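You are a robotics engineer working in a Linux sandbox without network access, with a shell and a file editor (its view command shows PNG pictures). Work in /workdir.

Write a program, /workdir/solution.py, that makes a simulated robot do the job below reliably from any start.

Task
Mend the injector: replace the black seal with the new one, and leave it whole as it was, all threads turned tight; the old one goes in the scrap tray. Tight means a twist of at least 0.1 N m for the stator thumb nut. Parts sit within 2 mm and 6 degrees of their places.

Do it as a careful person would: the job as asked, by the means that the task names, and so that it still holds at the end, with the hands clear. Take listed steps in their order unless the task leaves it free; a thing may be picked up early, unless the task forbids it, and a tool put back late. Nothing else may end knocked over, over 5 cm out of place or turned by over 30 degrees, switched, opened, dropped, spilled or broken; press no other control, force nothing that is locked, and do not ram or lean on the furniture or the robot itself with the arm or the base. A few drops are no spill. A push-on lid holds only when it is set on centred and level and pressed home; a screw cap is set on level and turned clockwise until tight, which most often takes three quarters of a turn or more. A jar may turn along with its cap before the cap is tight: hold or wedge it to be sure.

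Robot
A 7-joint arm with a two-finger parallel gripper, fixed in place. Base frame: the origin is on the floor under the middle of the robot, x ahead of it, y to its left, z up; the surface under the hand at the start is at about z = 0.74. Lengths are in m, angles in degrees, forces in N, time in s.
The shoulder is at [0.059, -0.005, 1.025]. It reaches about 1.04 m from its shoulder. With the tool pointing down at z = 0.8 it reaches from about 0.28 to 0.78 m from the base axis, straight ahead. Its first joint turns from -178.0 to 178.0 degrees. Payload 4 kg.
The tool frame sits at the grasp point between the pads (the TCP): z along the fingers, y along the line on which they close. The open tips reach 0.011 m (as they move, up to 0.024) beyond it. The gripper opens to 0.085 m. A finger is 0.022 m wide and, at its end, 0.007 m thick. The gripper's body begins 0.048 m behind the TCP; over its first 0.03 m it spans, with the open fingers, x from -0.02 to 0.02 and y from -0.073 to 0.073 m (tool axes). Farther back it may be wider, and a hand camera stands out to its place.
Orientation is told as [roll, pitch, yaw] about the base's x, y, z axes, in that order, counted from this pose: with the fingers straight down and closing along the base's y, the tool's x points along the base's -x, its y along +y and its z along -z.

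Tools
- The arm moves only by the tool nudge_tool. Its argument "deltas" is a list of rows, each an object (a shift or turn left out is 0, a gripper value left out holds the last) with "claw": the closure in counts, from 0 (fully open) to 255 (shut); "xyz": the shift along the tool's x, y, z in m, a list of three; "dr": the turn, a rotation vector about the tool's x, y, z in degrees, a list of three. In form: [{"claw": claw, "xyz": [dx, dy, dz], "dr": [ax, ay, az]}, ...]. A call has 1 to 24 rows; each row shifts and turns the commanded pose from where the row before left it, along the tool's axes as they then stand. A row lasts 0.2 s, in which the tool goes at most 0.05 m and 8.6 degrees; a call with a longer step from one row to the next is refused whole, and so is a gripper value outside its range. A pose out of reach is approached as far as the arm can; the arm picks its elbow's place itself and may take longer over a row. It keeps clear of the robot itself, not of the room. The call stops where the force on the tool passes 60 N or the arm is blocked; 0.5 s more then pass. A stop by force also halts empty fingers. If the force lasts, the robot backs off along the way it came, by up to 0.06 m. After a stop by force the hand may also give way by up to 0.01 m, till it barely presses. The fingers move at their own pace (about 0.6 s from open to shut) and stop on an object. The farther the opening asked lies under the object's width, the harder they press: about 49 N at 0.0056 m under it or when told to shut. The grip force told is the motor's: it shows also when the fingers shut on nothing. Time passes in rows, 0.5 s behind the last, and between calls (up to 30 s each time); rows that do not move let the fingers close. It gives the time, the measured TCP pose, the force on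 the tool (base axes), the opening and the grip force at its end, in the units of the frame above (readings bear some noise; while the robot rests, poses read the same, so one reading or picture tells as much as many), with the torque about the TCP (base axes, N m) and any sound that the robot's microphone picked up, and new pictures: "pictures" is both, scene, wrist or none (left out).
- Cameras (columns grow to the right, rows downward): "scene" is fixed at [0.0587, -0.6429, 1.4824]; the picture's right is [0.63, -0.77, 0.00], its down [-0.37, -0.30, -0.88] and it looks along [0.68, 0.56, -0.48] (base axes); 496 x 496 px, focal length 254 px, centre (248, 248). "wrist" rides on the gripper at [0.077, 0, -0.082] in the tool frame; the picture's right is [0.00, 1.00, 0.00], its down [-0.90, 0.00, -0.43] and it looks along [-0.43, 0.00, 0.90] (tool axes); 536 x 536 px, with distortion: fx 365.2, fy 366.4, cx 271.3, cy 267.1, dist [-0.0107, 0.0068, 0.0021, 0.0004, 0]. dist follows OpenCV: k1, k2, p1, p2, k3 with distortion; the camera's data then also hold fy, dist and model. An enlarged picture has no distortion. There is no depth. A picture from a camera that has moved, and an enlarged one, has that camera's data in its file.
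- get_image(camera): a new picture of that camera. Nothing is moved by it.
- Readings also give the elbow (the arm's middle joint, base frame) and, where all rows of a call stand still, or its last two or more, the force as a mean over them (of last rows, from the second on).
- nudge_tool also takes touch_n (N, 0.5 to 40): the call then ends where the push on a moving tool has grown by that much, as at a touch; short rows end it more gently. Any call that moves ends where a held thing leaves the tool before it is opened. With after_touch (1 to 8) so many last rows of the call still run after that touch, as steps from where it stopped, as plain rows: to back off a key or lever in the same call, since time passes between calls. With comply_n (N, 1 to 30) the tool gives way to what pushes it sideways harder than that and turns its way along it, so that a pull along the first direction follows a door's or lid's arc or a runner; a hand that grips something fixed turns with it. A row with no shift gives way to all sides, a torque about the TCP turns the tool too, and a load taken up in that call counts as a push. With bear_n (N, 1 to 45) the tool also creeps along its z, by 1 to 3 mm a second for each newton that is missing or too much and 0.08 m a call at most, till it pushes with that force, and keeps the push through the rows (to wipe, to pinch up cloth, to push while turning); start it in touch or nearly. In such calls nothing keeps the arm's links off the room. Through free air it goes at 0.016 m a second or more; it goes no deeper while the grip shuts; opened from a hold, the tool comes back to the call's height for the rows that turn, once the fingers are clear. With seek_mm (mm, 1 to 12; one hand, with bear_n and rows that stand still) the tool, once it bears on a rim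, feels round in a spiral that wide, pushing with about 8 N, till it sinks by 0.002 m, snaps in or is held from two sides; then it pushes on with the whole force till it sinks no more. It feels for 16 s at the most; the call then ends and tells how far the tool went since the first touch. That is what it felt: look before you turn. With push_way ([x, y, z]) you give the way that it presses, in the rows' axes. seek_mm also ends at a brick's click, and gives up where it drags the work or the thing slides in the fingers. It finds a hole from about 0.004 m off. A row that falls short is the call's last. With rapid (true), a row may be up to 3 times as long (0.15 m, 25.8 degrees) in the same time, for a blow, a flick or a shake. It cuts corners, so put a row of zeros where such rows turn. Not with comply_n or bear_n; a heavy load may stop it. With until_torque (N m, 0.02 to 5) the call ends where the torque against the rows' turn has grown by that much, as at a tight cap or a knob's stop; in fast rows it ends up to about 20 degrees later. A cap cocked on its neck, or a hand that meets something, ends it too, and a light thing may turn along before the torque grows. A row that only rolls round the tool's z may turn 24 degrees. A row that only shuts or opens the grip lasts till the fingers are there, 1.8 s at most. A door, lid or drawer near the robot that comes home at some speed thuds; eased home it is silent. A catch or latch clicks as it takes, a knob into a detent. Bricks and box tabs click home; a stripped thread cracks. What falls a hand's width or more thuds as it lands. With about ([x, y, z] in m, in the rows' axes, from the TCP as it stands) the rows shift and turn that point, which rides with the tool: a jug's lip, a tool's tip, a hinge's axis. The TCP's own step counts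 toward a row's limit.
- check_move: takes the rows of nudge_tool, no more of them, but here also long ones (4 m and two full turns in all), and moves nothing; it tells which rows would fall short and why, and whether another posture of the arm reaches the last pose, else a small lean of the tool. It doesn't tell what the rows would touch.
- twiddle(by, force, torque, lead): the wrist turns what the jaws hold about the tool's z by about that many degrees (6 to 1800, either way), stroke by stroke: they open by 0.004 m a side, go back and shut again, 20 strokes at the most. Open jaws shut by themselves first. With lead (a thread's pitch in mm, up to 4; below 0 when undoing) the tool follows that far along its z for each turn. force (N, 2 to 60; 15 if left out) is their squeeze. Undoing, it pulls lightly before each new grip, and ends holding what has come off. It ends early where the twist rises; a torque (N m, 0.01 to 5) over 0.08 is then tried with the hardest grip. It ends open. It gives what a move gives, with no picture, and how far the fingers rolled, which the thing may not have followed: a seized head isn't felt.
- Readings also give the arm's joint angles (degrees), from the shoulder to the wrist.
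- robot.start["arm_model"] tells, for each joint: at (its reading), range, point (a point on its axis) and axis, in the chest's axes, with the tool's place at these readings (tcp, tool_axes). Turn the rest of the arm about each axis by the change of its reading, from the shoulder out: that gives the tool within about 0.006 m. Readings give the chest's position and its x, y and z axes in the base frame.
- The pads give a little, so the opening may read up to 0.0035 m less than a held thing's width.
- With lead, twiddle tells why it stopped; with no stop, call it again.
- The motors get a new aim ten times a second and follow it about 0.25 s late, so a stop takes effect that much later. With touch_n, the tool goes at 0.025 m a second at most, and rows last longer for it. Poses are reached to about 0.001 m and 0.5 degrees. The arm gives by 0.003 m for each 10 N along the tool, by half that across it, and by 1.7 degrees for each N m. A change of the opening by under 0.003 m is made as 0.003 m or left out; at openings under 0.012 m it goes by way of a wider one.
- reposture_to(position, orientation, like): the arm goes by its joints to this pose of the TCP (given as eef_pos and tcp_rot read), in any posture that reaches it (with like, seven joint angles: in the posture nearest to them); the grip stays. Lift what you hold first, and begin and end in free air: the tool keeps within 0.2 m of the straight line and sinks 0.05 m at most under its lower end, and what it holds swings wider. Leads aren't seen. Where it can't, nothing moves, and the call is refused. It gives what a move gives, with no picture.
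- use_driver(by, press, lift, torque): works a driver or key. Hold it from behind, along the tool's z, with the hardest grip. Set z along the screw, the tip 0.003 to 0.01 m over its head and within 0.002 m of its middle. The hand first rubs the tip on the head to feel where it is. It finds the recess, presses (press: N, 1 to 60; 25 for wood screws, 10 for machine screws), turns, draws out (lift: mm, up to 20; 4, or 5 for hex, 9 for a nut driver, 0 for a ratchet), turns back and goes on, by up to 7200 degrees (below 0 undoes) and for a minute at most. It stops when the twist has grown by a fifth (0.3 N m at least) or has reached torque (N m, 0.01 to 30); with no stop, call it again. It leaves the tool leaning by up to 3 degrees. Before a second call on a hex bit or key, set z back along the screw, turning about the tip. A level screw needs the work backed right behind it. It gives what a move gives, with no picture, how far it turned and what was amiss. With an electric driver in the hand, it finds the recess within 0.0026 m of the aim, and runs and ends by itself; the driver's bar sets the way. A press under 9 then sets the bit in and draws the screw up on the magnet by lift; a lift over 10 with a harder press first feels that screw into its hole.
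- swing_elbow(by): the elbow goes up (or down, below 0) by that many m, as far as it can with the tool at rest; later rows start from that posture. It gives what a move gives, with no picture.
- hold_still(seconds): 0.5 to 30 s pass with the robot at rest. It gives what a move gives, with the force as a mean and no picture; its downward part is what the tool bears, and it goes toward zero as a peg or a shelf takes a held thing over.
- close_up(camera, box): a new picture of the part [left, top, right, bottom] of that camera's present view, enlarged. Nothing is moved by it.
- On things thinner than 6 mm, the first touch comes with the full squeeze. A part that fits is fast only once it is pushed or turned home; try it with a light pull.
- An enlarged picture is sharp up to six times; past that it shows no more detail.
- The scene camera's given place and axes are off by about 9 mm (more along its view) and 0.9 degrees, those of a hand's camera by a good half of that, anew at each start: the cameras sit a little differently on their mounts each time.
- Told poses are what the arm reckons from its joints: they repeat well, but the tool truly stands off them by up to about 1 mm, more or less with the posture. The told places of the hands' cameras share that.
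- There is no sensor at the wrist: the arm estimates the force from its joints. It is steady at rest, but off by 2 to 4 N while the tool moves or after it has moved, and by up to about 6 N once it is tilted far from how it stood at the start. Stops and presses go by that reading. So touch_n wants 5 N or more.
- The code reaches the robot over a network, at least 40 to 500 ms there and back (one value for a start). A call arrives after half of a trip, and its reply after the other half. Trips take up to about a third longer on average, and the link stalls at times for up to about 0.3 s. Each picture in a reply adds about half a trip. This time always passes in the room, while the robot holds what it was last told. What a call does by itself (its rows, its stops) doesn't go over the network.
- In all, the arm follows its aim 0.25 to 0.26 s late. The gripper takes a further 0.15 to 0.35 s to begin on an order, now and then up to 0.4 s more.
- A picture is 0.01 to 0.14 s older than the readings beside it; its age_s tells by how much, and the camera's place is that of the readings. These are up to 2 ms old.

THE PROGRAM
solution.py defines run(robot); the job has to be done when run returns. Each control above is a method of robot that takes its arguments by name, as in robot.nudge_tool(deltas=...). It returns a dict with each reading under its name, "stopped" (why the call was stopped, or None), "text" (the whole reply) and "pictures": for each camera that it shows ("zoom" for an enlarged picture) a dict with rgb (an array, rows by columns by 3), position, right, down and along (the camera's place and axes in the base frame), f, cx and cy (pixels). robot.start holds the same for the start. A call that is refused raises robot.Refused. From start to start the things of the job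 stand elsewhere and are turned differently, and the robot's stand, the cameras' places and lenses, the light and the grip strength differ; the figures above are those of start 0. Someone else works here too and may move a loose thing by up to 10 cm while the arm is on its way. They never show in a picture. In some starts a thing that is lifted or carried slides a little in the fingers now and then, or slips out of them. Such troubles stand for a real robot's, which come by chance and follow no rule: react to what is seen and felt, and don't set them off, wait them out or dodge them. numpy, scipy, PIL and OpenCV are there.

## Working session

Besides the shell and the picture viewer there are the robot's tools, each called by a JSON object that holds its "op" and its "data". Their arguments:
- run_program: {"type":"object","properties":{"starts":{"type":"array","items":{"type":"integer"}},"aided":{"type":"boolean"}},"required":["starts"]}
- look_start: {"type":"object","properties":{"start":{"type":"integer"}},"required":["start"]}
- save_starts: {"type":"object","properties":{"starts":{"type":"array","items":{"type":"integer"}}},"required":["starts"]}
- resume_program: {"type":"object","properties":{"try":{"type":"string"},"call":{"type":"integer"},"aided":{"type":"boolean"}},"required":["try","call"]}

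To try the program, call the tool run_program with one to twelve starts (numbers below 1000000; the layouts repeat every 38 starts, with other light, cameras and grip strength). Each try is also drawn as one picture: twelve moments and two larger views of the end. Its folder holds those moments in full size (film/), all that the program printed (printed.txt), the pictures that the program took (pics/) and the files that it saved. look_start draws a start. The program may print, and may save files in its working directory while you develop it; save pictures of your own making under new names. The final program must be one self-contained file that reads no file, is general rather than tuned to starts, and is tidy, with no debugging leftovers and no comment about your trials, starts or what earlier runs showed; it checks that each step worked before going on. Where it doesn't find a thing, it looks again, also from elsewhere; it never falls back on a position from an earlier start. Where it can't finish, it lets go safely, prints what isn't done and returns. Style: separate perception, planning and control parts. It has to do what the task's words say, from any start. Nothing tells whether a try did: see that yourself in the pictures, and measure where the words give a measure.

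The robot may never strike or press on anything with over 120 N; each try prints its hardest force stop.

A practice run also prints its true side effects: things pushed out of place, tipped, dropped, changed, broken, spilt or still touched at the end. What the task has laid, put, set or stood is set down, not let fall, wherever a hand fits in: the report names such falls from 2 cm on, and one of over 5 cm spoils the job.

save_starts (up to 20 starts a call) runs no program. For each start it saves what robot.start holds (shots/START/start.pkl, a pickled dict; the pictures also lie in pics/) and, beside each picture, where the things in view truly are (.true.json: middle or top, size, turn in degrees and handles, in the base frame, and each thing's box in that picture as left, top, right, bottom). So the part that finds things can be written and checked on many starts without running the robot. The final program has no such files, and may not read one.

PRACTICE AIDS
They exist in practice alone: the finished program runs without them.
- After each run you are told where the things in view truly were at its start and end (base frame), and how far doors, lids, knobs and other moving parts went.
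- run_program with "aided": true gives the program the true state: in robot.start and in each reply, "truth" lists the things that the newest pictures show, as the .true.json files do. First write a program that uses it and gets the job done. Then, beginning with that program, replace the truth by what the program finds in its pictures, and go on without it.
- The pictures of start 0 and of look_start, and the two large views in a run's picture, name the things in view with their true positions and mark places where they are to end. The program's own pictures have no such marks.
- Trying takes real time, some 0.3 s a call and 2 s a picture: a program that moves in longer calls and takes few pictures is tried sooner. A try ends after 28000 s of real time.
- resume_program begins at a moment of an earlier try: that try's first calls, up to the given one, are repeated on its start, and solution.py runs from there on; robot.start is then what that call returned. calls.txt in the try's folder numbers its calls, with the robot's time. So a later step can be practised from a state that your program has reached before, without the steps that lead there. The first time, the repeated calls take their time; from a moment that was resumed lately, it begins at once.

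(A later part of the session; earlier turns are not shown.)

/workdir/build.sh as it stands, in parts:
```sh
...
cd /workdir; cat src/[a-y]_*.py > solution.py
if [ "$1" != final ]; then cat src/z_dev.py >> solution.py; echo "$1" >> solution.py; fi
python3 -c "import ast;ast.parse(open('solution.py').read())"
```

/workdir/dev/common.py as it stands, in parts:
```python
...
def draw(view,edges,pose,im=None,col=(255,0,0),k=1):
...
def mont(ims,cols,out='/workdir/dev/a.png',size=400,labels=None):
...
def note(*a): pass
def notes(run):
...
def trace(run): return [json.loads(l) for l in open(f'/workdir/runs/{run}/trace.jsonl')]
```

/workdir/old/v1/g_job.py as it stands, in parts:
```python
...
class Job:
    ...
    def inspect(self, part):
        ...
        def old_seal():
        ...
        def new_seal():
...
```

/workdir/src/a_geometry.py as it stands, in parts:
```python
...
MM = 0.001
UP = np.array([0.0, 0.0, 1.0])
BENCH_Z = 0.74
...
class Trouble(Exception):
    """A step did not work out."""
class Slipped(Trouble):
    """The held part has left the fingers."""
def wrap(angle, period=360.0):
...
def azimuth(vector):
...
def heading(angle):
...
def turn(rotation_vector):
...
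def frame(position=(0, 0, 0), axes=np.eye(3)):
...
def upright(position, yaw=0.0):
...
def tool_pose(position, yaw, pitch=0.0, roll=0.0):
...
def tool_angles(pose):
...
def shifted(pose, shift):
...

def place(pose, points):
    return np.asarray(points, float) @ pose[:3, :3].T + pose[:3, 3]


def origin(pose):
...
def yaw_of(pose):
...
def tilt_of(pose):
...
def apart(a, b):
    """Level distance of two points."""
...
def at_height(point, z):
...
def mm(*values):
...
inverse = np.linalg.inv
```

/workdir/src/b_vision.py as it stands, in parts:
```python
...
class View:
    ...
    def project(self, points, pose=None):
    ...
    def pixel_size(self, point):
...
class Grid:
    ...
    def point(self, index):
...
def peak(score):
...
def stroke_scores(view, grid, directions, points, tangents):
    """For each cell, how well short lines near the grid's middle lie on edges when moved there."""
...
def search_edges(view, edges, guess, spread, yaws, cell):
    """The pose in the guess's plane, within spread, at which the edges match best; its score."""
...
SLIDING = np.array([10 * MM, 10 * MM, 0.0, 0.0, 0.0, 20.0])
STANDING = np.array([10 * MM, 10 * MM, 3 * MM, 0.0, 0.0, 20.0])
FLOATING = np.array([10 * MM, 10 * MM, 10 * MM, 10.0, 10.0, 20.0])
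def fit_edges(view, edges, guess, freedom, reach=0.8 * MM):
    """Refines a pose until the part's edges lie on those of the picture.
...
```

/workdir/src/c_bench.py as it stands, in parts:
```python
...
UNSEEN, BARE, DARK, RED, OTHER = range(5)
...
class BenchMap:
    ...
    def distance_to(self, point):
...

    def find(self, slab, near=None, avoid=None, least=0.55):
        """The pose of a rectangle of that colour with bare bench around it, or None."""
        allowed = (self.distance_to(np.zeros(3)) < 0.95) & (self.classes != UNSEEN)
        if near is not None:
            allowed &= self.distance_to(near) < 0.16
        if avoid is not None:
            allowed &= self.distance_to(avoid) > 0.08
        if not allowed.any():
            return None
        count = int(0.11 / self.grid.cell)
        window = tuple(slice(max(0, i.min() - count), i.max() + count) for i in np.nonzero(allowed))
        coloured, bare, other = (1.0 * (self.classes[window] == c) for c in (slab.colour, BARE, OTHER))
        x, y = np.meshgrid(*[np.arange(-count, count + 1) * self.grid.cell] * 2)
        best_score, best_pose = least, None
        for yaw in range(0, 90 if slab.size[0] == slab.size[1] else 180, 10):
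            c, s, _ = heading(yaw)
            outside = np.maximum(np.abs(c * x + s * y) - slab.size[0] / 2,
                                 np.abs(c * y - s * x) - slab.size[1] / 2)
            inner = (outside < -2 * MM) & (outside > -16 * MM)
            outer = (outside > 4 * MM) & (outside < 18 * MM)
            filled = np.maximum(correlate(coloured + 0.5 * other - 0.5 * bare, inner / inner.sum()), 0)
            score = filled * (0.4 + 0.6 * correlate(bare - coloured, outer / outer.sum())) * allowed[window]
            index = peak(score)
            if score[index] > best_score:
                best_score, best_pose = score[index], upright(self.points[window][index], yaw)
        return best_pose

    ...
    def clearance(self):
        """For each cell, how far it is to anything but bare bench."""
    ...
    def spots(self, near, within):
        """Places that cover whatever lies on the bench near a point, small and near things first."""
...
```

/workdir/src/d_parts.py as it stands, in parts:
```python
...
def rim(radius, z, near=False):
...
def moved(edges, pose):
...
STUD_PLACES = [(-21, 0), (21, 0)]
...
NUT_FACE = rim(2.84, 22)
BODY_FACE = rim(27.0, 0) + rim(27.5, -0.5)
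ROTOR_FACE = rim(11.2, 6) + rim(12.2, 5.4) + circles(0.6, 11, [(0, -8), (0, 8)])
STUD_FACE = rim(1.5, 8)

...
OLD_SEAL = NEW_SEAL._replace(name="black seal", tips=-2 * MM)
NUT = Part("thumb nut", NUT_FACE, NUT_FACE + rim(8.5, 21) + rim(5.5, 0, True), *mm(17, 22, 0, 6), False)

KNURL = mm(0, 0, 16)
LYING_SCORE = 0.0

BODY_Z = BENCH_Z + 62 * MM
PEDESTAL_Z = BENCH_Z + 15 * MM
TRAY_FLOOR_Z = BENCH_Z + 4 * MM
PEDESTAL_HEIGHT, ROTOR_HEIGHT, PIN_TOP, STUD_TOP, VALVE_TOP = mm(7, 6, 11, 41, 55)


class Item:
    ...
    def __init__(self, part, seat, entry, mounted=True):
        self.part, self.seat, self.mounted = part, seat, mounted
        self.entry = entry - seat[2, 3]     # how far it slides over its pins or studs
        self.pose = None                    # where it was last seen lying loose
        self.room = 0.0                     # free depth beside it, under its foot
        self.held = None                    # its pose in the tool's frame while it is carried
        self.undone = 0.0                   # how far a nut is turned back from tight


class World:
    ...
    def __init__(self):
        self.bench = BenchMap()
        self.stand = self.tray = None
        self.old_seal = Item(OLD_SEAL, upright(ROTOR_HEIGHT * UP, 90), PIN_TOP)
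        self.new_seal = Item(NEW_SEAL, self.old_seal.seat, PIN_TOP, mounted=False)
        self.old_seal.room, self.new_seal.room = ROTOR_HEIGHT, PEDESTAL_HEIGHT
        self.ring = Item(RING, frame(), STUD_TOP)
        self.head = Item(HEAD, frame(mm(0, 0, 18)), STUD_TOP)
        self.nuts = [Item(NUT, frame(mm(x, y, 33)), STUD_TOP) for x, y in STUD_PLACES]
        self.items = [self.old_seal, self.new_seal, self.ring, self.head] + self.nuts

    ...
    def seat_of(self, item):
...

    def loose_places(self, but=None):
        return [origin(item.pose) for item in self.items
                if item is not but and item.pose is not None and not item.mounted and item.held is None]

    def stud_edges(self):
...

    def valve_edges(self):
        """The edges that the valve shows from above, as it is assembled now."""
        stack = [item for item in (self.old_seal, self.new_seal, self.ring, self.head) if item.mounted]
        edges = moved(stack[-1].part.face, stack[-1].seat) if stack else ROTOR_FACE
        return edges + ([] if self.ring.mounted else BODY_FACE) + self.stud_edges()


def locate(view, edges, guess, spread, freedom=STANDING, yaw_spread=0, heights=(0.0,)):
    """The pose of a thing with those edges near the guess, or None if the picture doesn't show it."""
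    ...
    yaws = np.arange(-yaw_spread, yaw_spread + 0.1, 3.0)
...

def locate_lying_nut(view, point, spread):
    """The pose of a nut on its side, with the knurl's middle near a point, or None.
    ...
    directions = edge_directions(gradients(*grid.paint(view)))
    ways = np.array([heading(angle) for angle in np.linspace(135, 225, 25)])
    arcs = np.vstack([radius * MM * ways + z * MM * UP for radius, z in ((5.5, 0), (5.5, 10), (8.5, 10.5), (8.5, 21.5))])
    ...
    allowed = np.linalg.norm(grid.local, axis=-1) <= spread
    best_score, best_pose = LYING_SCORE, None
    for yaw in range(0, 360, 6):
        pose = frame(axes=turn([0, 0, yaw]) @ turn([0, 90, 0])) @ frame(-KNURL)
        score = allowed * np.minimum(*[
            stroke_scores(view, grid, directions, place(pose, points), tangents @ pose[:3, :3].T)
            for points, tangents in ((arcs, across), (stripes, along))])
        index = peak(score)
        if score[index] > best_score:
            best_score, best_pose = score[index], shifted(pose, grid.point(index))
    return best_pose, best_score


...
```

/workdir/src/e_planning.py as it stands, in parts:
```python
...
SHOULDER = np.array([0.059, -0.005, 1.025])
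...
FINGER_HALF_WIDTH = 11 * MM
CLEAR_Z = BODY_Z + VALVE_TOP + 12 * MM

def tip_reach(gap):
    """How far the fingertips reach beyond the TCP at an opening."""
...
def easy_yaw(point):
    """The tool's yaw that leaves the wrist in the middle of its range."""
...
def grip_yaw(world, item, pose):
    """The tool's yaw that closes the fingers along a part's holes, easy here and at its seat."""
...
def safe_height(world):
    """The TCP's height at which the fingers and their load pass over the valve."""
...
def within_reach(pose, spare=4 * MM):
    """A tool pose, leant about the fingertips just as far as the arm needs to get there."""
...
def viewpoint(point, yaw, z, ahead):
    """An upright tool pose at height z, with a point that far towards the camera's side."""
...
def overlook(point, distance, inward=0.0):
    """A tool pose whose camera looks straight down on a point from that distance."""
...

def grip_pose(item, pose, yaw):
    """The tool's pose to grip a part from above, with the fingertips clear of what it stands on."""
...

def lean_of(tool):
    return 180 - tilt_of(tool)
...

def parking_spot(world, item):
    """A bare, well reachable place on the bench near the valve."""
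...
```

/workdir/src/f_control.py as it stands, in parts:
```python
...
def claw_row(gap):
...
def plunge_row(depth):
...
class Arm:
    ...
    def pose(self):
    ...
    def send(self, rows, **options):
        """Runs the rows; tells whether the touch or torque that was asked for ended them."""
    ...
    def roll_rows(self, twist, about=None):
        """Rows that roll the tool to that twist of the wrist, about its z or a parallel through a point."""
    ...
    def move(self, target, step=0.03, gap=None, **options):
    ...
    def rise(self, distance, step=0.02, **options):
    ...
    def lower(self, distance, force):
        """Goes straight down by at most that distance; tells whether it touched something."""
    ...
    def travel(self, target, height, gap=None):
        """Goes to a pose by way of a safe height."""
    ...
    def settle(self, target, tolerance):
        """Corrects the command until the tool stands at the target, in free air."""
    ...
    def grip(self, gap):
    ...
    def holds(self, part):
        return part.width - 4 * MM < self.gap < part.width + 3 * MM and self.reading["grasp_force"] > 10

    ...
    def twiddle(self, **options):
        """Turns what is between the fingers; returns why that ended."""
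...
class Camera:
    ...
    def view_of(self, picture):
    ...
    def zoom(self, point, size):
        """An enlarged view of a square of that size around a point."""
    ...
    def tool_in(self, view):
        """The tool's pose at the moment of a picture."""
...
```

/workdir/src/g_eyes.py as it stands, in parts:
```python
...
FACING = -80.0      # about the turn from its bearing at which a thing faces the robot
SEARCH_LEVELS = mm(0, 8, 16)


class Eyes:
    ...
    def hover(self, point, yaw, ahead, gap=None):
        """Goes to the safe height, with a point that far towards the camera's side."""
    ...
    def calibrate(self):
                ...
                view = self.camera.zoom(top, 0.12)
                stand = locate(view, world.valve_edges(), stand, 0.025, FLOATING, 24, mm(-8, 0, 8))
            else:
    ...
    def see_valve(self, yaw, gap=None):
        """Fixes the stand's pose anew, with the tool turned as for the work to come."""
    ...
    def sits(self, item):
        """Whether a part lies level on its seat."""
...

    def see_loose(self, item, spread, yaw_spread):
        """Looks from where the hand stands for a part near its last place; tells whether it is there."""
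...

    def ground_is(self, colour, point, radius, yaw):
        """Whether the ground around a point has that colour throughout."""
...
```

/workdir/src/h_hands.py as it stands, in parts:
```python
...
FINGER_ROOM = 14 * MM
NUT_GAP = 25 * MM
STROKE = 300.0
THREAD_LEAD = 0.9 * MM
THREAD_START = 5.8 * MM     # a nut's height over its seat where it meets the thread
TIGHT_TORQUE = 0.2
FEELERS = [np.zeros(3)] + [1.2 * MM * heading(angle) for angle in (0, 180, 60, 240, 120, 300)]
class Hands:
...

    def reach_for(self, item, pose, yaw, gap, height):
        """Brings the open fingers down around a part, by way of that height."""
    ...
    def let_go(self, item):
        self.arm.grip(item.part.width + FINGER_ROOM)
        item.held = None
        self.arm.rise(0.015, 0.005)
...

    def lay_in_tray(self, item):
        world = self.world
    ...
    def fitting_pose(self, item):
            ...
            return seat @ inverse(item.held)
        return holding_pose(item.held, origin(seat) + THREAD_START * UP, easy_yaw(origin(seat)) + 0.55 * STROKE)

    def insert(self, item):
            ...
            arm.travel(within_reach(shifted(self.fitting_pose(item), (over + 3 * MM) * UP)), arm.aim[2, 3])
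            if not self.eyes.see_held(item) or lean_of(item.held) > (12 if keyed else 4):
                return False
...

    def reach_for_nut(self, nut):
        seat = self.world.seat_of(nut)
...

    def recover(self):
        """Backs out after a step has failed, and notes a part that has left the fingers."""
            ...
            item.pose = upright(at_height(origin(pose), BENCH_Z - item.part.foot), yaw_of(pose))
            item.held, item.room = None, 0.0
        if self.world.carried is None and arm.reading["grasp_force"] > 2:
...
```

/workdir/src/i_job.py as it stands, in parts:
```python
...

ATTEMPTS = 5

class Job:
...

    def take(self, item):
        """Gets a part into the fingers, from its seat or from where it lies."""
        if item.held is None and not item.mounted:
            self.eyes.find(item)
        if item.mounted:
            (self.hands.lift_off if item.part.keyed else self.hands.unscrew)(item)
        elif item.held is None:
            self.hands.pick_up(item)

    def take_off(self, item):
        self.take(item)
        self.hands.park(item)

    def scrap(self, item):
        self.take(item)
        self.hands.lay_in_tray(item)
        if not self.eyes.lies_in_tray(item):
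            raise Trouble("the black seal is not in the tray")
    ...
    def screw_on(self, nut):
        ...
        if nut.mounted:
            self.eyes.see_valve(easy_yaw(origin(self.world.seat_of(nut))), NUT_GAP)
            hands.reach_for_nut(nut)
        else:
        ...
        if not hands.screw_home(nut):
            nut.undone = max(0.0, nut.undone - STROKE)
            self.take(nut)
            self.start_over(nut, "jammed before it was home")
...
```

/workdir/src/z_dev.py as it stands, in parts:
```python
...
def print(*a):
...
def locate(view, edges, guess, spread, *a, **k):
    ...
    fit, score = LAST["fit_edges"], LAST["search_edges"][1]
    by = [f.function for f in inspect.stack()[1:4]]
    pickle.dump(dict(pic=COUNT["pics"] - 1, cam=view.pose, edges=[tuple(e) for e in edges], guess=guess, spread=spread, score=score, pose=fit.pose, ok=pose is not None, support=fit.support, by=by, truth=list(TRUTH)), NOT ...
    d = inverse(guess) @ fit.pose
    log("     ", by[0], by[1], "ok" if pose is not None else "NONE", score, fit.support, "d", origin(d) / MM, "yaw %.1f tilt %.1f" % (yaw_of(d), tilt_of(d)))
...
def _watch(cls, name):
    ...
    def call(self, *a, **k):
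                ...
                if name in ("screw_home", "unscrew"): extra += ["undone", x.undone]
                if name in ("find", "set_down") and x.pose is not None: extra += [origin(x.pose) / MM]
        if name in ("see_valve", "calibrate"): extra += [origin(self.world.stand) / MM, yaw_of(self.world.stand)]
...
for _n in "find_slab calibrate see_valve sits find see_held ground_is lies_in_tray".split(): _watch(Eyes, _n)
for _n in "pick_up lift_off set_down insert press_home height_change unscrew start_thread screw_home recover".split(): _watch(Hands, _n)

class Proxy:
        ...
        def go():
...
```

View /workdir/dev/a.png

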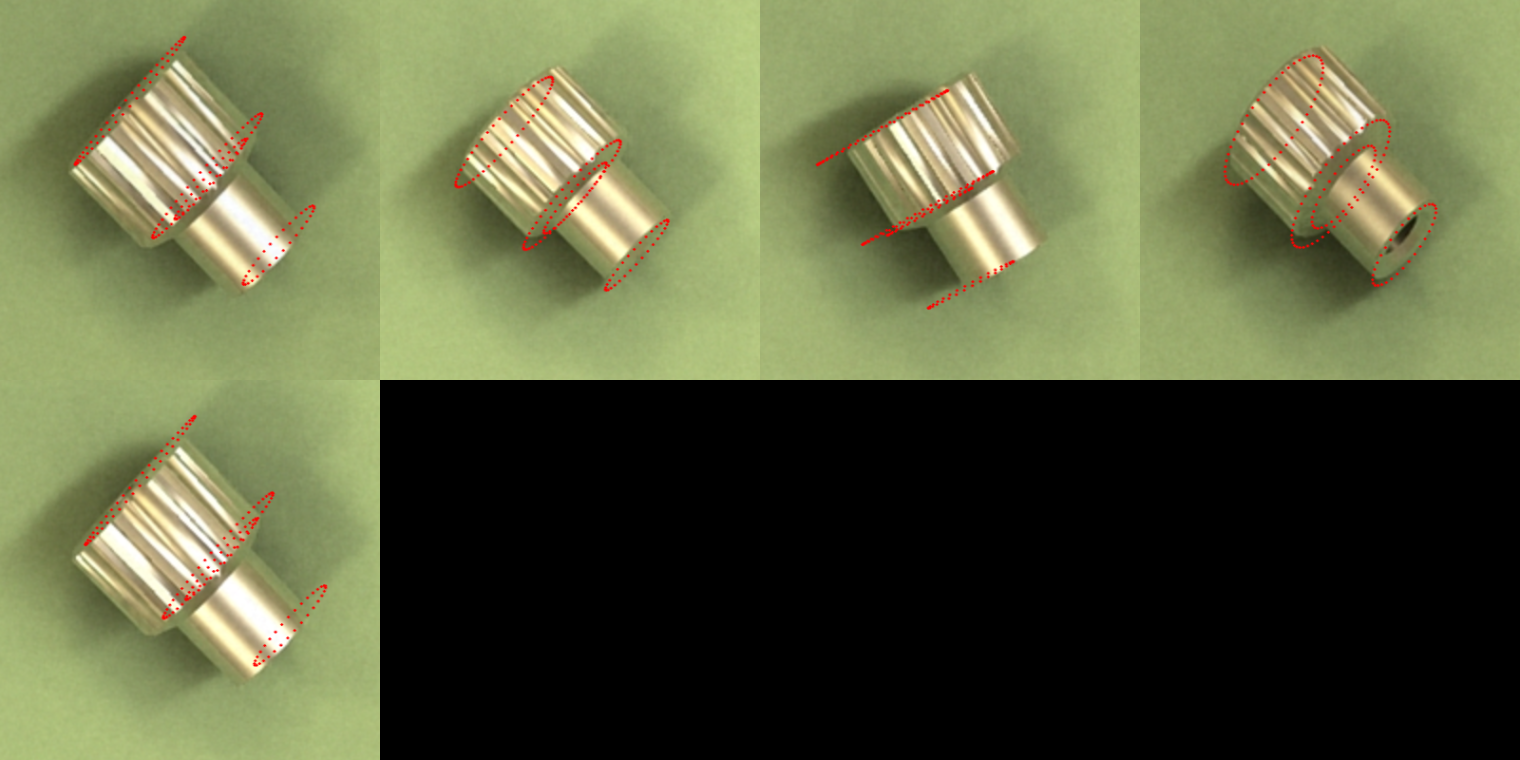

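```bash
cd /workdir && python3 - <<'EOF'
p='src/d_parts.py'; s=open(p).read()
s=s.replace("np.linspace(135, 225, 25)","np.linspace(115, 245, 33)")
s=s.replace('''        score = allowed * np.minimum(*[
            stroke_scores(view, grid, directions, place(pose, points), tangents @ pose[:3, :3].T)
            for points, tangents in ((arcs, across), (stripes, along))])
''','''        score = allowed * np.sqrt(np.prod([
            stroke_scores(view, grid, directions, place(pose, points), tangents @ pose[:3, :3].T).clip(0)
            for points, tangents in ((arcs, across), (stripes, along))], axis=0))
''')
open(p,'w').write(s)
EOF
timeout 400 python3 dev/t10.py
```

```text
54 0.68 [ 1.151 -0.211  0.   ] 66.0 2.7
56 0.62 [-0.511  0.259  0.   ] 66.0 2.2
77 0.68 [-0.464  0.091  0.   ] 59.99999999999999 2.2
98 0.61 [ 1.3   -0.351  0.   ] 66.0 2.3
118 0.68 [ 0.801 -0.911  0.   ] 66.0 2.1
[0.31, 0.28, 0.28, 0.28, 0.27, 0.26, 0.26, 0.26, 0.26, 0.25, 0.25, 0.24, 0.24, 0.24, 0.24, 0.24, 0.24, 0.23, 0.23, 0.22, 0.22, 0.22, 0.22, 0.22, 0.22, 0.21, 0.21, 0.21, 0.21, 0.2, 0.2, 0.2, 0.19, 0.19, 0.19, 0.19, 0.19, 0.19, 0.18, 0.18, 0.18, 0.18, 0.18, 0.17, 0.17, 0.17, 0.17, 0.17, 0.16, 0.16, 0.16, 0.16, 0.16, 0.13, 0.13, 0.0, 0.0, 0.0, 0.0]
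```

```bash
cd /workdir && cp -r src old/src13 && python3 - <<'EOF'
def edit(p,*pairs):
    s=open(p).read()
    for a,b in pairs:
        if isinstance(a,tuple):
            i=s.index(a[0]); j=s.index(a[1],i) if a[1] else len(s); s=s[:i]+b+s[j:]
        else:
            assert s.count(a)==1,(p,a,s.count(a)); s=s.replace(a,b)
    open(p,'w').write(s)

edit('src/a_geometry.py',('def place(pose, points):','''def levels(pose, heights):
    return [shifted(pose, height * UP) for height in heights]


def place(pose, points):'''))

edit('src/d_parts.py',
("STUD_FACE = rim(1.5, 8)","STUD_FACE = rim(1.5, 8) + rim(2.5, 7)"),
("*mm(17, 22, 0, 6), False)\n\nKNURL = mm(0, 0, 16)\nLYING_SCORE = 0.0\n","*mm(17, 22, 0, 2), False)\nKNURL = mm(0, 0, 16)\n"),
("PEDESTAL_HEIGHT, ROTOR_HEIGHT, PIN_TOP, STUD_TOP, VALVE_TOP = mm(7, 6, 11, 41, 55)\n",'''ROTOR_HEIGHT, PIN_TOP, STUD_TOP, VALVE_TOP = mm(6, 11, 41, 55)


def footing(part, pose):
    """The point under a part's middle that is as low as the part reaches."""
    ends = place(pose, [part.foot * UP, part.height * UP])
    return at_height(ends.mean(0), ends[:, 2].min() - part.width / 2 * np.hypot(*pose[2, :2]))


def fallen(pose):
    return tilt_of(pose) > 45
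'''),
("        self.room = 0.0                     # free depth beside it, under its foot\n","        self.parked = None                  # where it was last set down\n"),
("        self.old_seal.room, self.new_seal.room = ROTOR_HEIGHT, PEDESTAL_HEIGHT\n",""),
(("    def loose_places","    def valve_edges"),'''    def loose_items(self, but):
        return [item for item in self.items
                if item is not but and item.pose is not None and not item.mounted and item.held is None]

    def is_another(self, item, pose):
        """Whether something seen at a pose lies where another part is known to be."""
        others = ([(other.part, other.pose) for other in self.loose_items(but=item)]
                  + [(NUT, self.seat_of(nut)) for nut in self.nuts if nut.mounted])
        return any(apart(footing(item.part, pose), footing(part, at)) < 0.6 * part.width for part, at in others)

    def stud_faces(self):
        return [NUT_FACE if nut.mounted else STUD_FACE for nut in self.nuts]

'''),
("        return edges + ([] if self.ring.mounted else BODY_FACE) + self.stud_edges()",
 "        studs = [moved(face, nut.seat)[0] for face, nut in zip(self.stud_faces(), self.nuts)]\n        return edges + ([] if self.ring.mounted else BODY_FACE) + studs"),
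(("def locate(view","def locate_lying_nut"),'''def locate(view, edges, guesses, spread, freedom=STANDING, yaw_spread=0):
    """The pose of a thing with those edges near one of the guesses, or None if the picture doesn't show it."""
    guesses = np.reshape(guesses, (-1, 4, 4))
    cell = max(0.25 * MM, spread / 120, 0.9 * view.pixel_size(origin(guesses[0])))
    yaws = np.arange(-yaw_spread, yaw_spread + 0.1, 3.0)
    tries = [search_edges(view, edges, guess, spread, yaws, cell) for guess in guesses]
    pose, score = max(tries, key=lambda found: found[1])
    fit = fit_edges(view, edges, pose, freedom * [1, 1, 1, 1, 1, yaw_spread > 0], max(0.8 * MM, 2 * cell))
    support = max(fit.support.mean(), fit.support[[not edge.near for edge in edges]].mean())
    return fit.pose if score > 0.33 and support > 0.52 else None


def locate_stand(view, world, guess, spread, yaw_spread):
    """The stand's pose; the studs have the last word, since the parts on them have some play."""
    stand = locate(view, world.valve_edges(), guess, spread, SLIDING, yaw_spread)
    if stand is None:
        return None
    studs = []
    for face, nut in zip(world.stud_faces(), world.nuts):
        pose, score = search_edges(view, face, stand @ nut.seat, 1.5 * MM, [0], 0.1 * MM)
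        if score < 0.35:
            return stand
        studs.append(origin(fit_edges(view, face, pose, SLIDING * [1, 1, 0, 0, 0, 0], 0.3 * MM).pose))
    if abs(apart(*studs) - apart(*STUD_PLACES) * MM) > 0.6 * MM:
        return stand
    return upright(at_height(np.mean(studs, axis=0), stand[2, 3]), azimuth(studs[1] - studs[0]))


def locate_loose(view, part, guesses, spread, yaw_spread):
    """The pose of a part on level ground, or None. A nut may also be on its head or on its side."""
    pose = locate(view, part.edges, guesses, spread, STANDING, yaw_spread * part.keyed)
    if part.keyed:
        return pose
    if pose is None:
        return locate_lying_nut(view, origin(guesses[0]) + NUT.width / 2 * UP, spread + 6 * MM)
    if search_edges(view, NUT_FACE + rim(5.5, 22), pose, 0.5 * MM, [0], 0.25 * MM)[1] > 0.65:
        return pose @ frame(NUT.height * UP, turn([180, 0, 0]))
    return pose


def slides_of(tool, held):
    """Poses that a nut may have slid into between the pads."""
    middle = place(held, KNURL)
    return [tool @ frame(middle + depth * UP, turn([0, tilt, 0])) @ shifted(held, -middle)
            for tilt in range(-45, 46, 15) for depth in mm(-18, -9, 0, 9)]


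'''),
("best_score, best_pose = LYING_SCORE, None","best_score, best_pose = 0.45, None"),
("    return best_pose, best_score\n","    return best_pose\n"),
)

edit('src/e_planning.py',
("VALVE_TOP + 12 * MM","VALVE_TOP + 16 * MM\nMOST_TWIST = 165.0\nRIGHTING_PITCH = 60.0"),
(("def grip_pose","def lean_of"),'''def above_floor(tool, width, floor):
    """A tool pose, raised if need be so that the closed fingertips stay clear of a level."""
    corners = [[x, y, tip_reach(width)] for x in (-FINGER_HALF_WIDTH, FINGER_HALF_WIDTH)
               for y in (-width / 2, width / 2)]
    return shifted(tool, max(0.0, floor + 1 * MM - place(tool, corners)[:, 2].min()) * UP)


def grip_pose(part, pose, yaw):
    """The tool's pose to grip a part from above. The fingers may reach past a seal on its rotor or pedestal."""
    tool = within_reach(tool_pose(origin(pose) + (part.tips + tip_reach(part.width)) * UP, yaw), 6 * MM)
    raised = pose[2, 3] > PEDESTAL_Z - 3.5 * MM
    return above_floor(tool, part.width, pose[2, 3] + part.foot - raised * ROTOR_HEIGHT)


def beside_valve(world, item):
    return apart(origin(item.pose), origin(world.stand)) < 0.095 and item.pose[2, 3] < BODY_Z - 0.02


def fetching_pose(world, item):
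    """The tool's pose to grip a part that lies beside the valve, or a nut that has fallen over.

    A fallen nut is first gripped from above, to be parked with its knurl towards the robot. There it is
    gripped with the hand tipped forward, so that tipping the hand back stands it up.
    """
    part, ground = item.part, footing(item.part, item.pose)
    middle = ground + 7 * MM * UP if part.keyed else place(item.pose, KNURL)
    easy = easy_yaw(middle)
    if beside_valve(world, item):
        yaw = azimuth(origin(world.stand) - middle)
        pitch = np.interp(apart(middle, origin(world.stand)), [0.04, 0.075], [-22, 0])
    else:
        yaw = azimuth(item.pose[:3, 2]) if tilt_of(item.pose) < 135 else easy
        ready = item.parked is not None and apart(middle, item.parked) < 0.04 and abs(wrap(yaw - easy)) < 25
        pitch = RIGHTING_PITCH * ready
    tool = tool_pose([0, 0, 0], easy + np.clip(wrap(yaw - easy), -MOST_TWIST, MOST_TWIST), pitch)
    on_pad = [-5.5 * MM * pitch / RIGHTING_PITCH, 0, tip_reach(part.width) - 5.5 * MM]
    return above_floor(within_reach(shifted(tool, middle - place(tool, on_pad)), 6 * MM), part.width, ground[2])


'''),
(("def parking_spot",None),'''def resting_pose(item, point, yaw):
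    """The tool's pose that has the carried part squarely on the ground: a nut on an end or on its side."""
    pitch = np.degrees(np.arctan2(item.held[0, 2], -item.held[2, 2]))
    tool = tool_pose(point, yaw, np.clip(pitch, -10, 10) if item.part.keyed else wrap(pitch - 8, 90) + 8)
    return shifted(tool, point - footing(item.part, tool @ item.held))


def parking_spot(world, item):
    """A bare, well reachable place on the bench near the valve. At a nut's, the hand has room to tip."""
    bench, valve = world.bench, origin(world.stand)
    room = bench.clearance()
    for other in world.loose_items(but=item):
        room = np.minimum(room, bench.distance_to(origin(other.pose)) - other.part.width / 2 - 0.008)
    reach, way = bench.distance_to(SHOULDER), bench.distance_to(valve)
    cost = way + 2 * np.maximum(0.09 - room, 0) + 1.5 * np.maximum(np.abs(reach - 0.53) - 0.09, 0)
    cost[(room < 0.06) | (way < 0.15) | (reach < 0.34) | (reach > 0.68)] = np.inf
    if not item.part.keyed:
        cost += 10 * np.maximum(np.abs(reach - 0.53) - 0.015, 0)
        for along in (-0.2, -0.13, -0.06, 0.06, 0.11):
            under_hand = bench.points + (bench.points - SHOULDER) * (along / np.maximum(reach, 0.1))[..., None]
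            cost += 10 * np.maximum(0.14 - np.linalg.norm((under_hand - valve)[..., :2], axis=-1), 0)
            cost += (along > -0.15) * np.maximum(0.06 - bench.look_up(room, under_hand), 0)
    index = peak(-cost)
    if np.isinf(cost[index]):
        raise Trouble("no free place on the bench")
    return bench.points[index]
'''))

edit('src/c_bench.py',('''    def find(self, slab,''','''    def look_up(self, values, points):
        """What a map of values holds at those points."""
        cells = (points - self.points[0, 0]) / self.grid.cell
        return ndimage.map_coordinates(values, [cells[..., 1], cells[..., 0]], order=0)

    def find(self, slab,'''))

edit('src/f_control.py',
('''        return part.width - 4 * MM < self.gap < part.width + 3 * MM and self.reading["grasp_force"] > 10''',
 '''        widest = np.hypot(part.width, part.height) + 1 * MM
        return part.width - 8 * MM < self.gap < widest and self.reading["grasp_force"] > 10'''))

edit('src/g_eyes.py',
("SEARCH_LEVELS = mm(0, 8, 16)","SEARCH_LEVELS = mm(0, 8, 16)\nSTUD_LEVELS = mm(0, 7, 14, 21, 28, 35, 42)"),
("stand = locate(view, world.valve_edges(), stand, 0.025, FLOATING, 24, mm(-8, 0, 8))","stand = locate(view, world.valve_edges(), levels(stand, mm(-8, 0, 8)), 0.025, FLOATING, 24)"),
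(("    def see_loose","    def ground_is"),'''    def note(self, item, pose):
        """Takes a sighting as the part's pose, unless it is none or shows another part."""
        if pose is None or self.world.is_another(item, pose):
            return False
        item.pose = pose
        return True

    def see_on_valve(self, item):
        """Looks for a part that rests on the valve, on its seat or off it; tells whether it is there."""
        part, seat = item.part, self.world.seat_of(item)
        if self.sits(item):
            item.mounted = True
            return True
        view = self.camera.zoom(place(self.world.stand, STUD_TOP * UP), 0.12)
        guesses = levels(seat, STUD_LEVELS[STUD_LEVELS < item.entry + 7 * MM])
        return self.note(item, locate(view, part.edges, guesses, 0.025, FLOATING, 90 * part.keyed))

    def see_loose(self, item, spread, yaw_spread):
        """Looks from where the hand stands for a part near its last place; tells whether it is there."""
        part = item.part
        guess = upright(footing(part, item.pose)) if fallen(item.pose) else item.pose
        view = self.camera.zoom(place(guess, part.height / 2 * UP), part.width + 2 * spread + 0.02)
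        return self.note(item, locate_loose(view, part, [guess], spread, yaw_spread))

    def see_closely(self, item, spread, yaw_spread):
        """Goes over a part's last place and looks for it; one that has fallen over is seen from straight above."""
        world, part = self.world, item.part
        if not fallen(item.pose):
            self.hover(origin(item.pose), grip_yaw(world, item, item.pose), 0.04, part.width + 0.014)
            if not self.see_loose(item, spread, yaw_spread):
                return False
        if fallen(item.pose):
            self.arm.travel(overlook(footing(part, item.pose), 0.27), safe_height(world), part.width + 0.014)
            return self.see_loose(item, spread, yaw_spread)
        return True

    def see_at(self, item, spot, yaw):
        """Looks from high up for a part around a spot; tells whether it is there."""
        part = item.part
        guess = upright(at_height(spot, BENCH_Z - part.foot), yaw)
        view = self.camera.zoom(place(guess, part.height * UP), part.width + 0.1)
        pose = locate_loose(view, part, levels(guess, SEARCH_LEVELS), 0.04, 90)
        return pose is not None and apart(origin(pose), origin(self.world.stand)) > 0.03 and self.note(item, pose)

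    def find(self, item):
        """Finds a part that is neither mounted nor carried: where it was last, else all around."""
        world, last = self.world, item.pose
        if apart(origin(last), origin(world.stand)) < 0.05:
            if self.see_on_valve(item):
                return
        elif self.see_closely(item, 0.035, 90):
            return
        bearing = azimuth(origin(last))
        for aside in (0 * UP, -0.13 * heading(bearing), 0.15 * heading(bearing + 70), 0.15 * heading(bearing - 70)):
            self.overlook(origin(last) + aside)
            for spot in list(world.bench.spots(origin(last) + aside, 0.3))[:25]:
                if self.see_at(item, spot, yaw_of(last)):
                    if self.see_closely(item, 0.012, 9):
                        return
                    self.overlook(origin(last) + aside)
        item.pose = last
        raise Trouble("the %s is not to be seen" % item.part.name)

    def see_held(self, item):
        """Measures how the carried part sits in the fingers; tells whether it is still as it was gripped."""
        part = item.part
        if lean_of(item.held) > 20:
            return False
        middle = place(self.arm.pose @ item.held, 0.6 * part.height * UP)
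        view = self.camera.zoom(middle, part.width + 0.024)
        tool = self.camera.tool_in(view)
        pose = locate(view, part.edges, tool @ item.held, 6 * MM, FLOATING, 12 * part.keyed)
        if pose is None and not part.keyed:
            pose = locate(self.camera.zoom(middle, 0.07), part.edges, slides_of(tool, item.held), 0.016, FLOATING)
        if pose is None:
            return False
        item.held = inverse(tool) @ pose
        slide = origin(item.held) - (tip_reach(part.width) + part.tips) * UP
        return np.linalg.norm(slide) < 6 * MM and lean_of(item.held) < (12 if part.keyed else 5)

'''))

edit('src/h_hands.py',
("STROKE = 300.0","NUT_RAISE = 4 * MM          # keeps the fingertips above the boss of the head\nSTROKE = 300.0"),
(("    def reach_for(self","    def lay_in_tray"),'''    def reach_for(self, part, target, gap, height):
        """Brings the open fingers down around a part, by way of that height."""
        arm = self.arm
        over = within_reach(shifted(target, (part.height - part.tips + 4 * MM) * UP))
        arm.travel(over, height, gap)
        arm.settle(over, 0.5 * MM)
        if arm.move(target, 0.004, touch_n=9):
            if arm.pose[2, 3] > target[2, 3] + part.height / 2:
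                raise Trouble("the fingers met something on their way to the " + part.name)
            target = shifted(target, (arm.pose[2, 3] - target[2, 3] + 1 * MM) * UP)
        arm.settle(target, 0.5 * MM)

    def draw_up(self, item, pose, distance):
        """Lifts the gripped part straight up from that pose; tells whether it came along freely."""
        arm, mounted = self.arm, item.mounted
        item.held = inverse(arm.pose) @ pose
        item.mounted, item.pose = False, pose
        start = arm.aim
        if arm.rise(distance, 0.004, touch_n=15):
            arm.move(start, 0.004, touch_n=20)
            item.mounted, item.held = mounted, None
            return False
        arm.rise(max(0.0, safe_height(self.world) - arm.aim[2, 3]))
        if not arm.holds(item.part):
            raise Slipped("the %s slipped from the fingers" % item.part.name)
        self.eyes.see_held(item)
        return True

    def grasp(self, item, pose, target, height, distance):
        """Grips a part with the tool at the target, and lifts it, gently over the first distance."""
        part = item.part
        self.reach_for(part, target, part.width + FINGER_ROOM, height)
        self.arm.grip(0.0)
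        if not self.arm.holds(part):
            raise Trouble("the fingers missed the " + part.name)
        if not self.draw_up(item, pose, distance):
            raise Trouble("the %s sticks" % part.name)

    def let_go(self, item):
        self.arm.grip(self.arm.gap + FINGER_ROOM)
        item.held = None
        self.arm.rise(0.015, 0.005)

    def pick_up(self, item):
        """Takes a part that has just been found standing loose."""
        arm, world, part = self.arm, self.world, item.part
        on_valve = item.pose[2, 3] > BODY_Z - 0.02
        if not on_valve:
            top = place(item.pose, part.height * UP)
            near = viewpoint(top, grip_yaw(world, item, item.pose), top[2] + 0.055, 0.02)
            arm.travel(near, safe_height(world), part.width + FINGER_ROOM)
            if not self.eyes.see_loose(item, 6 * MM, 9) or fallen(item.pose):
                raise Trouble("the %s is not where it was" % part.name)
        target = grip_pose(part, item.pose, grip_yaw(world, item, item.pose))
        self.grasp(item, item.pose, target, arm.aim[2, 3], item.entry if on_valve else 0.012)

    def fetch(self, item):
        """Takes a part that lies awkwardly, and sets it down in a better way."""
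        self.grasp(item, item.pose, fetching_pose(self.world, item), safe_height(self.world), 0.012)
        self.park(item)

    def lift_off(self, item):
        """Lifts a part off its pins or studs."""
        world = self.world
        self.eyes.see_valve(grip_yaw(world, item, world.seat_of(item)), item.part.width + FINGER_ROOM)
        seat = world.seat_of(item)
        target = grip_pose(item.part, seat, grip_yaw(world, item, seat))
        self.grasp(item, seat, target, safe_height(world), item.entry + 4 * MM)

    def set_down(self, item, point, yaw):
        """Lowers the carried part onto the ground at a point, by touch, and lets go."""
        arm = self.arm
        arm.travel(within_reach(shifted(resting_pose(item, point, yaw), 0.04 * UP)), arm.aim[2, 3])
        settled = self.eyes.see_held(item)
        target = resting_pose(item, point, yaw)
        arm.travel(within_reach(shifted(target, (0.01 if settled else 0.025) * UP)), arm.aim[2, 3])
        for force in (6, 10):
            touched = arm.lower(arm.aim[2, 3] - target[2, 3] + 0.025, force)
            if touched and arm.pose[2, 3] < target[2, 3] + 2 * MM:
                break
        if not touched:
            raise Trouble("the %s found no footing" % item.part.name)
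        pose = arm.pose @ item.held
        item.parked = at_height(footing(item.part, pose), point[2])
        item.pose = upright(item.parked - item.part.foot * UP, yaw_of(pose))
        self.let_go(item)

    def park(self, item):
        """Sets the carried part down on a free place of the bench."""
        twist = np.clip(self.arm.twist, -100, 100) * item.part.keyed
        for _ in range(5):
            spot = parking_spot(self.world, item)
            if self.eyes.ground_is(BARE, spot, 0.05, easy_yaw(spot) + twist):
                return self.set_down(item, spot, easy_yaw(spot) + twist)
        raise Trouble("no free place on the bench")

'''),
("            if not self.eyes.see_held(item) or lean_of(item.held) > (12 if keyed else 4):","            if not self.eyes.see_held(item):"),
(("    def reach_for_nut","    def recover"),'''    def nut_grip(self, nut, yaw):
        return shifted(grip_pose(NUT, self.world.seat_of(nut), yaw), NUT_RAISE * UP)

    def reach_for_nut(self, nut):
        yaw = easy_yaw(origin(self.world.seat_of(nut)))
        self.eyes.see_valve(yaw, NUT_GAP)
        self.reach_for(NUT, self.nut_grip(nut, yaw), NUT_GAP, safe_height(self.world))

    def regrip_nut(self, twist, depth=0.0):
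        """Opens the fingers, rolls the wrist to that twist and grips the nut again, that much deeper."""
        self.arm.send([plunge_row(depth), claw_row(NUT_GAP)] + self.arm.roll_rows(twist) + [claw_row(0.0)])
        if not self.arm.holds(NUT):
            raise Trouble("the fingers missed the thumb nut")

    def turn_nut(self, nut, twist, about=None):
        """Turns the gripped nut until the wrist has that twist; tells whether it stopped earlier."""
        before = self.arm.twist
        stopped = self.arm.send(self.arm.roll_rows(twist, about), until_torque=0.3)
        nut.undone += self.arm.twist - before
        return stopped

    def unscrew(self, nut):
        """Undoes a nut, pulling lightly, until it follows the hand; then lifts it."""
        arm = self.arm
        self.reach_for_nut(nut)
        for stroke in range(14):
            self.regrip_nut(-STROKE / 2, PULL if stroke else 0.0)
            before = arm.pose[2, 3]
            arm.send([plunge_row(-PULL)] + arm.roll_rows(STROKE / 2))
            nut.undone = min(nut.undone + STROKE, 360 * THREAD_START / THREAD_LEAD)
            risen = arm.pose[2, 3] - before
            pose = upright(origin(self.world.seat_of(nut)) + (THREAD_START + risen - 1 * MM) * UP)
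            if risen > 0.6 * PULL and self.draw_up(nut, pose, 0.01):
                return
        raise Trouble("the thumb nut does not come off")

    def start_thread(self, nut):
        """Turns an inserted nut by nearly a turn; tells whether the thread then holds it."""
        arm, held = self.arm, nut.held
        nut.mounted, nut.held = True, None
        arm.send([plunge_row(3 * MM)])
        self.turn_nut(nut, -MOST_TWIST, origin(held))
        before = arm.pose[2, 3]
        arm.send([plunge_row(-3 * MM - PULL)])
        if arm.pose[2, 3] > before + PULL / 2:
            nut.mounted, nut.held = False, held
            return False
        arm.send([plunge_row(PULL), claw_row(NUT_GAP)])
        return True

    def screw_home(self, nut):
        """Runs down the nut that is between the fingers and turns it tight; tells whether it went all the way."""
        arm = self.arm
        target = self.nut_grip(nut, tool_angles(arm.aim)[2])
        arm.move(target, 0.004, touch_n=9)
        arm.settle(target, 0.5 * MM)
        while nut.undone > 1.5 * STROKE:
            self.regrip_nut(STROKE / 2)
            if self.turn_nut(nut, -STROKE / 2):
                break
        arm.send([claw_row(NUT_GAP)] + arm.roll_rows(60))
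        for _ in range(3):
            stopped = arm.twiddle(by=1080, torque=TIGHT_TORQUE, lead=THREAD_LEAD / MM)
            nut.undone -= arm.reading["fingers rolled"]
            if stopped:
                break
        arm.rise(0.015, 0.005)
        if "rose to the torque" not in stopped:
            raise Trouble("the thumb nut does not get tight")
        return nut.undone < 2.5 * STROKE

'''),
("TIGHT_TORQUE = 0.2","PULL = 4 * MM               # the arm's give turns this into a light pull\nTIGHT_TORQUE = 0.2"),
("+ 0.55 * STROKE)","+ MOST_TWIST)"),
("            item.held, item.room = None, 0.0","            item.held = None"),
)

edit('src/i_job.py',
("ATTEMPTS = 5","ATTEMPTS = 6"),
(("    def take(self","    def take_off"),'''    def take(self, item):
        """Gets a part into the fingers, from its seat or from where it lies."""
        for _ in range(6):
            if item.held is not None:
                return
            if not item.mounted:
                self.eyes.find(item)
            if item.mounted:
                (self.hands.lift_off if item.part.keyed else self.hands.unscrew)(item)
            elif fallen(item.pose) or beside_valve(self.world, item):
                self.hands.fetch(item)
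            else:
                self.hands.pick_up(item)
        if item.held is None:
            raise Trouble("the %s does not stand up" % item.part.name)

'''),
("            self.eyes.see_valve(easy_yaw(origin(self.world.seat_of(nut))), NUT_GAP)\n",""),
("            nut.undone = max(0.0, nut.undone - STROKE)\n",""),
)
edit('src/z_dev.py',
("guess=guess, spread","guess=np.reshape(guess,(-1,4,4))[0], spread"),
("    d = inverse(guess) @ fit.pose","    d = inverse(np.reshape(guess,(-1,4,4))[0]) @ fit.pose"),
("by = [f.function for f in inspect.stack()[1:4]]","by = [f.function for f in inspect.stack()[1:6] if f.function not in ('call', 'locate_loose')]"),
("extra += [origin(x.pose) / MM]","extra += [origin(x.pose) / MM, 'tilt %.0f az %.0f' % (tilt_of(x.pose), azimuth(x.pose[:3, 2]))]"),
("pick_up lift_off set_down insert press_home height_change unscrew","pick_up fetch lift_off set_down insert press_home draw_up unscrew"),
)
EOF
cat > dev/t12.py <<'EOF'
exec(open('/workdir/dev/common.py').read())
import time
# slid nuts, and the upside-down score on upright nuts
for run,p in (('013_start63',15),('013_start63',17),('013_start60',11)):
    n=[n for n in notes(run) if n['pic']==p][0]; vw=view_of(run,n)
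    r=[r for r in trace(run) if 'eef_pos' in r and r['n']<=[q['n'] for q in trace(run) if q['pic']==p][0]][-1]
    tool=tool_pose(r['eef_pos'],r['tcp_rot'][2],r['tcp_rot'][1],r['tcp_rot'][0]); held=inverse(tool)@n['guess']
    t=time.time(); pose=locate(vw,NUT.edges,slides_of(tool,held),0.016,FLOATING)
    tr=[x for x in n['truth'] if 'nut' in x['name'] and apart(x['centre'],r['eef_pos'])<0.02][0]
    print(run,p,'true',place(inverse(tool),tr['centre'])/MM,tr['tilt'],round(time.time()-t,1))
    if pose is not None:
        h=inverse(tool)@pose; print('   ',place(h,mm(0,0,11))/MM,h[:3,2],lean_of(h))
sc=[]
for run in ['013_start47','013_start48','013_start60','013_start63']:
    for n in notes(run):
        if n['by'][0] in('see_loose','see_at') and len(n['edges'])==3 and (n['pic']<119):
            sup=max(n['support'].mean(),n['support'][:2].mean())
            if n['score']>0.33 and sup>0.45:
                vw=view_of(run,n); d=min([apart(x['centre'],origin(n['pose'])) for x in n['truth'] if 'nut' in x['name'] and 'centre' in x]+[9])
                print(run[-2:],n['pic'],n['by'][0],round(n['score'],2),n['support'],'off %.1f'%(d/MM),round(search_edges(vw, NUT_FACE + rim(5.5, 22), n['pose'], 0.5 * MM, [0], 0.25 * MM)[1],2))
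EOF
timeout 500 python3 dev/t12.py
```

```text
013_start63 15 true [ 1.535 -0.01  27.566] 24 2.0
    [ 1.288 -0.446 26.828] [ 0.408  0.031 -0.912] 24.17858662380013
013_start63 17 true [ 0.631 -0.094 27.393] 29 1.8
    [ 1.219 -0.122 27.361] [ 0.407  0.018 -0.913] 24.035152241801683
013_start60 11 true [-0.756 -0.286  0.296] 0 2.2
47 16 see_loose 0.78 [1.    0.507 0.8  ] off 0.8 0.32
47 17 see_loose 0.76 [1.    0.237 0.675] off 0.9 0.32
47 52 see_loose 0.76 [1.    0.607 0.218] off 0.9 0.34
47 53 see_loose 0.75 [1.    0.375 0.692] off 1.4 0.31
47 57 see_loose 0.76 [1.    0.563 0.571] off 1.2 0.3
47 61 see_at 0.74 [1.    0.661 0.833] off 2.4 0.37
47 62 see_loose 0.72 [1.    0.419 0.404] off 1.5 0.32
47 63 see_loose 0.74 [1.    0.303 0.682] off 1.8 0.32
48 54 see_loose 0.78 [1.    0.503 0.408] off 0.9 0.34
48 55 see_loose 0.75 [1.    0.374 0.077] off 0.3 0.31
48 56 see_loose 0.79 [1.    0.509 0.5  ] off 0.3 0.34
48 57 see_loose 0.75 [1.    0.249 0.824] off 0.5 0.3
48 61 see_loose 0.75 [1.    0.506 0.384] off 0.4 0.36
48 62 see_loose 0.74 [1.    0.212 0.827] off 0.5 0.33
60 47 see_loose 0.78 [1.    0.525 0.294] off 0.4 0.34
60 48 see_loose 0.75 [1.    0.272 0.751] off 0.2 0.31
60 52 see_loose 0.78 [1.    0.54  0.037] off 0.6 0.35
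60 53 see_loose 0.75 [1.    0.23  0.754] off 0.2 0.31
63 49 see_loose 0.74 [1.    0.549 0.236] off 0.2 0.34
63 50 see_loose 0.78 [1.    0.197 0.75 ] off 0.6 0.35
63 54 see_loose 0.42 [0.546 0.423 0.   ] off 8.2 0.24
63 65 see_at 0.57 [0.607 0.35  0.381] off 137.6 0.88
63 67 see_at 0.58 [0.643 0.381 0.152] off 133.0 0.84
63 69 see_at 0.38 [0.714 0.187 0.183] off 291.0 0.58
63 70 see_at 0.59 [0.658 0.351 0.536] off 133.1 0.86
63 71 see_at 0.4 [0.765 0.166 0.232] off 290.8 0.59
63 77 see_at 0.42 [0.651 0.34  0.189] off 14.2 0.27
63 85 see_at 0.55 [0.586 0.404 0.192] off 139.3 0.87
63 89 see_at 0.56 [0.607 0.424 0.328] off 139.2 0.87
63 107 see_at 0.6 [0.648 0.456 0.099] off 139.4 0.87
63 108 see_at 0.59 [0.714 0.285 0.322] off 140.9 0.9
63 109 see_at 0.6 [0.61  0.431 0.163] off 139.4 0.85
63 110 see_at 0.6 [0.646 0.288 0.271] off 142.6 0.89
63 118 see_loose 0.42 [0.583 0.342 0.   ] off 7.7 0.23
```

```bash
cd /workdir && cat > dev/t13.py <<'EOF'
exec(open('/workdir/dev/common.py').read())
run='013_start63'; ims=[]
for n in notes(run):
    if n['pic'] in (65,69,49,50):
        vw=view_of(run,n); im=draw(vw,NUT.edges,n['pose'],k=2); u=(vw.project(place(n['pose'],mm(0,0,15)))*2).astype(int); h=int(0.03/vw.pixel_size(origin(n['pose']))*2); ims.append(im[max(0,u[1]-h):u[1]+h,max(0,u[0]-h):u[0]+h])
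mont(ims,4,size=330)
EOF
python3 dev/t13.py
```

```text
(no output)
```

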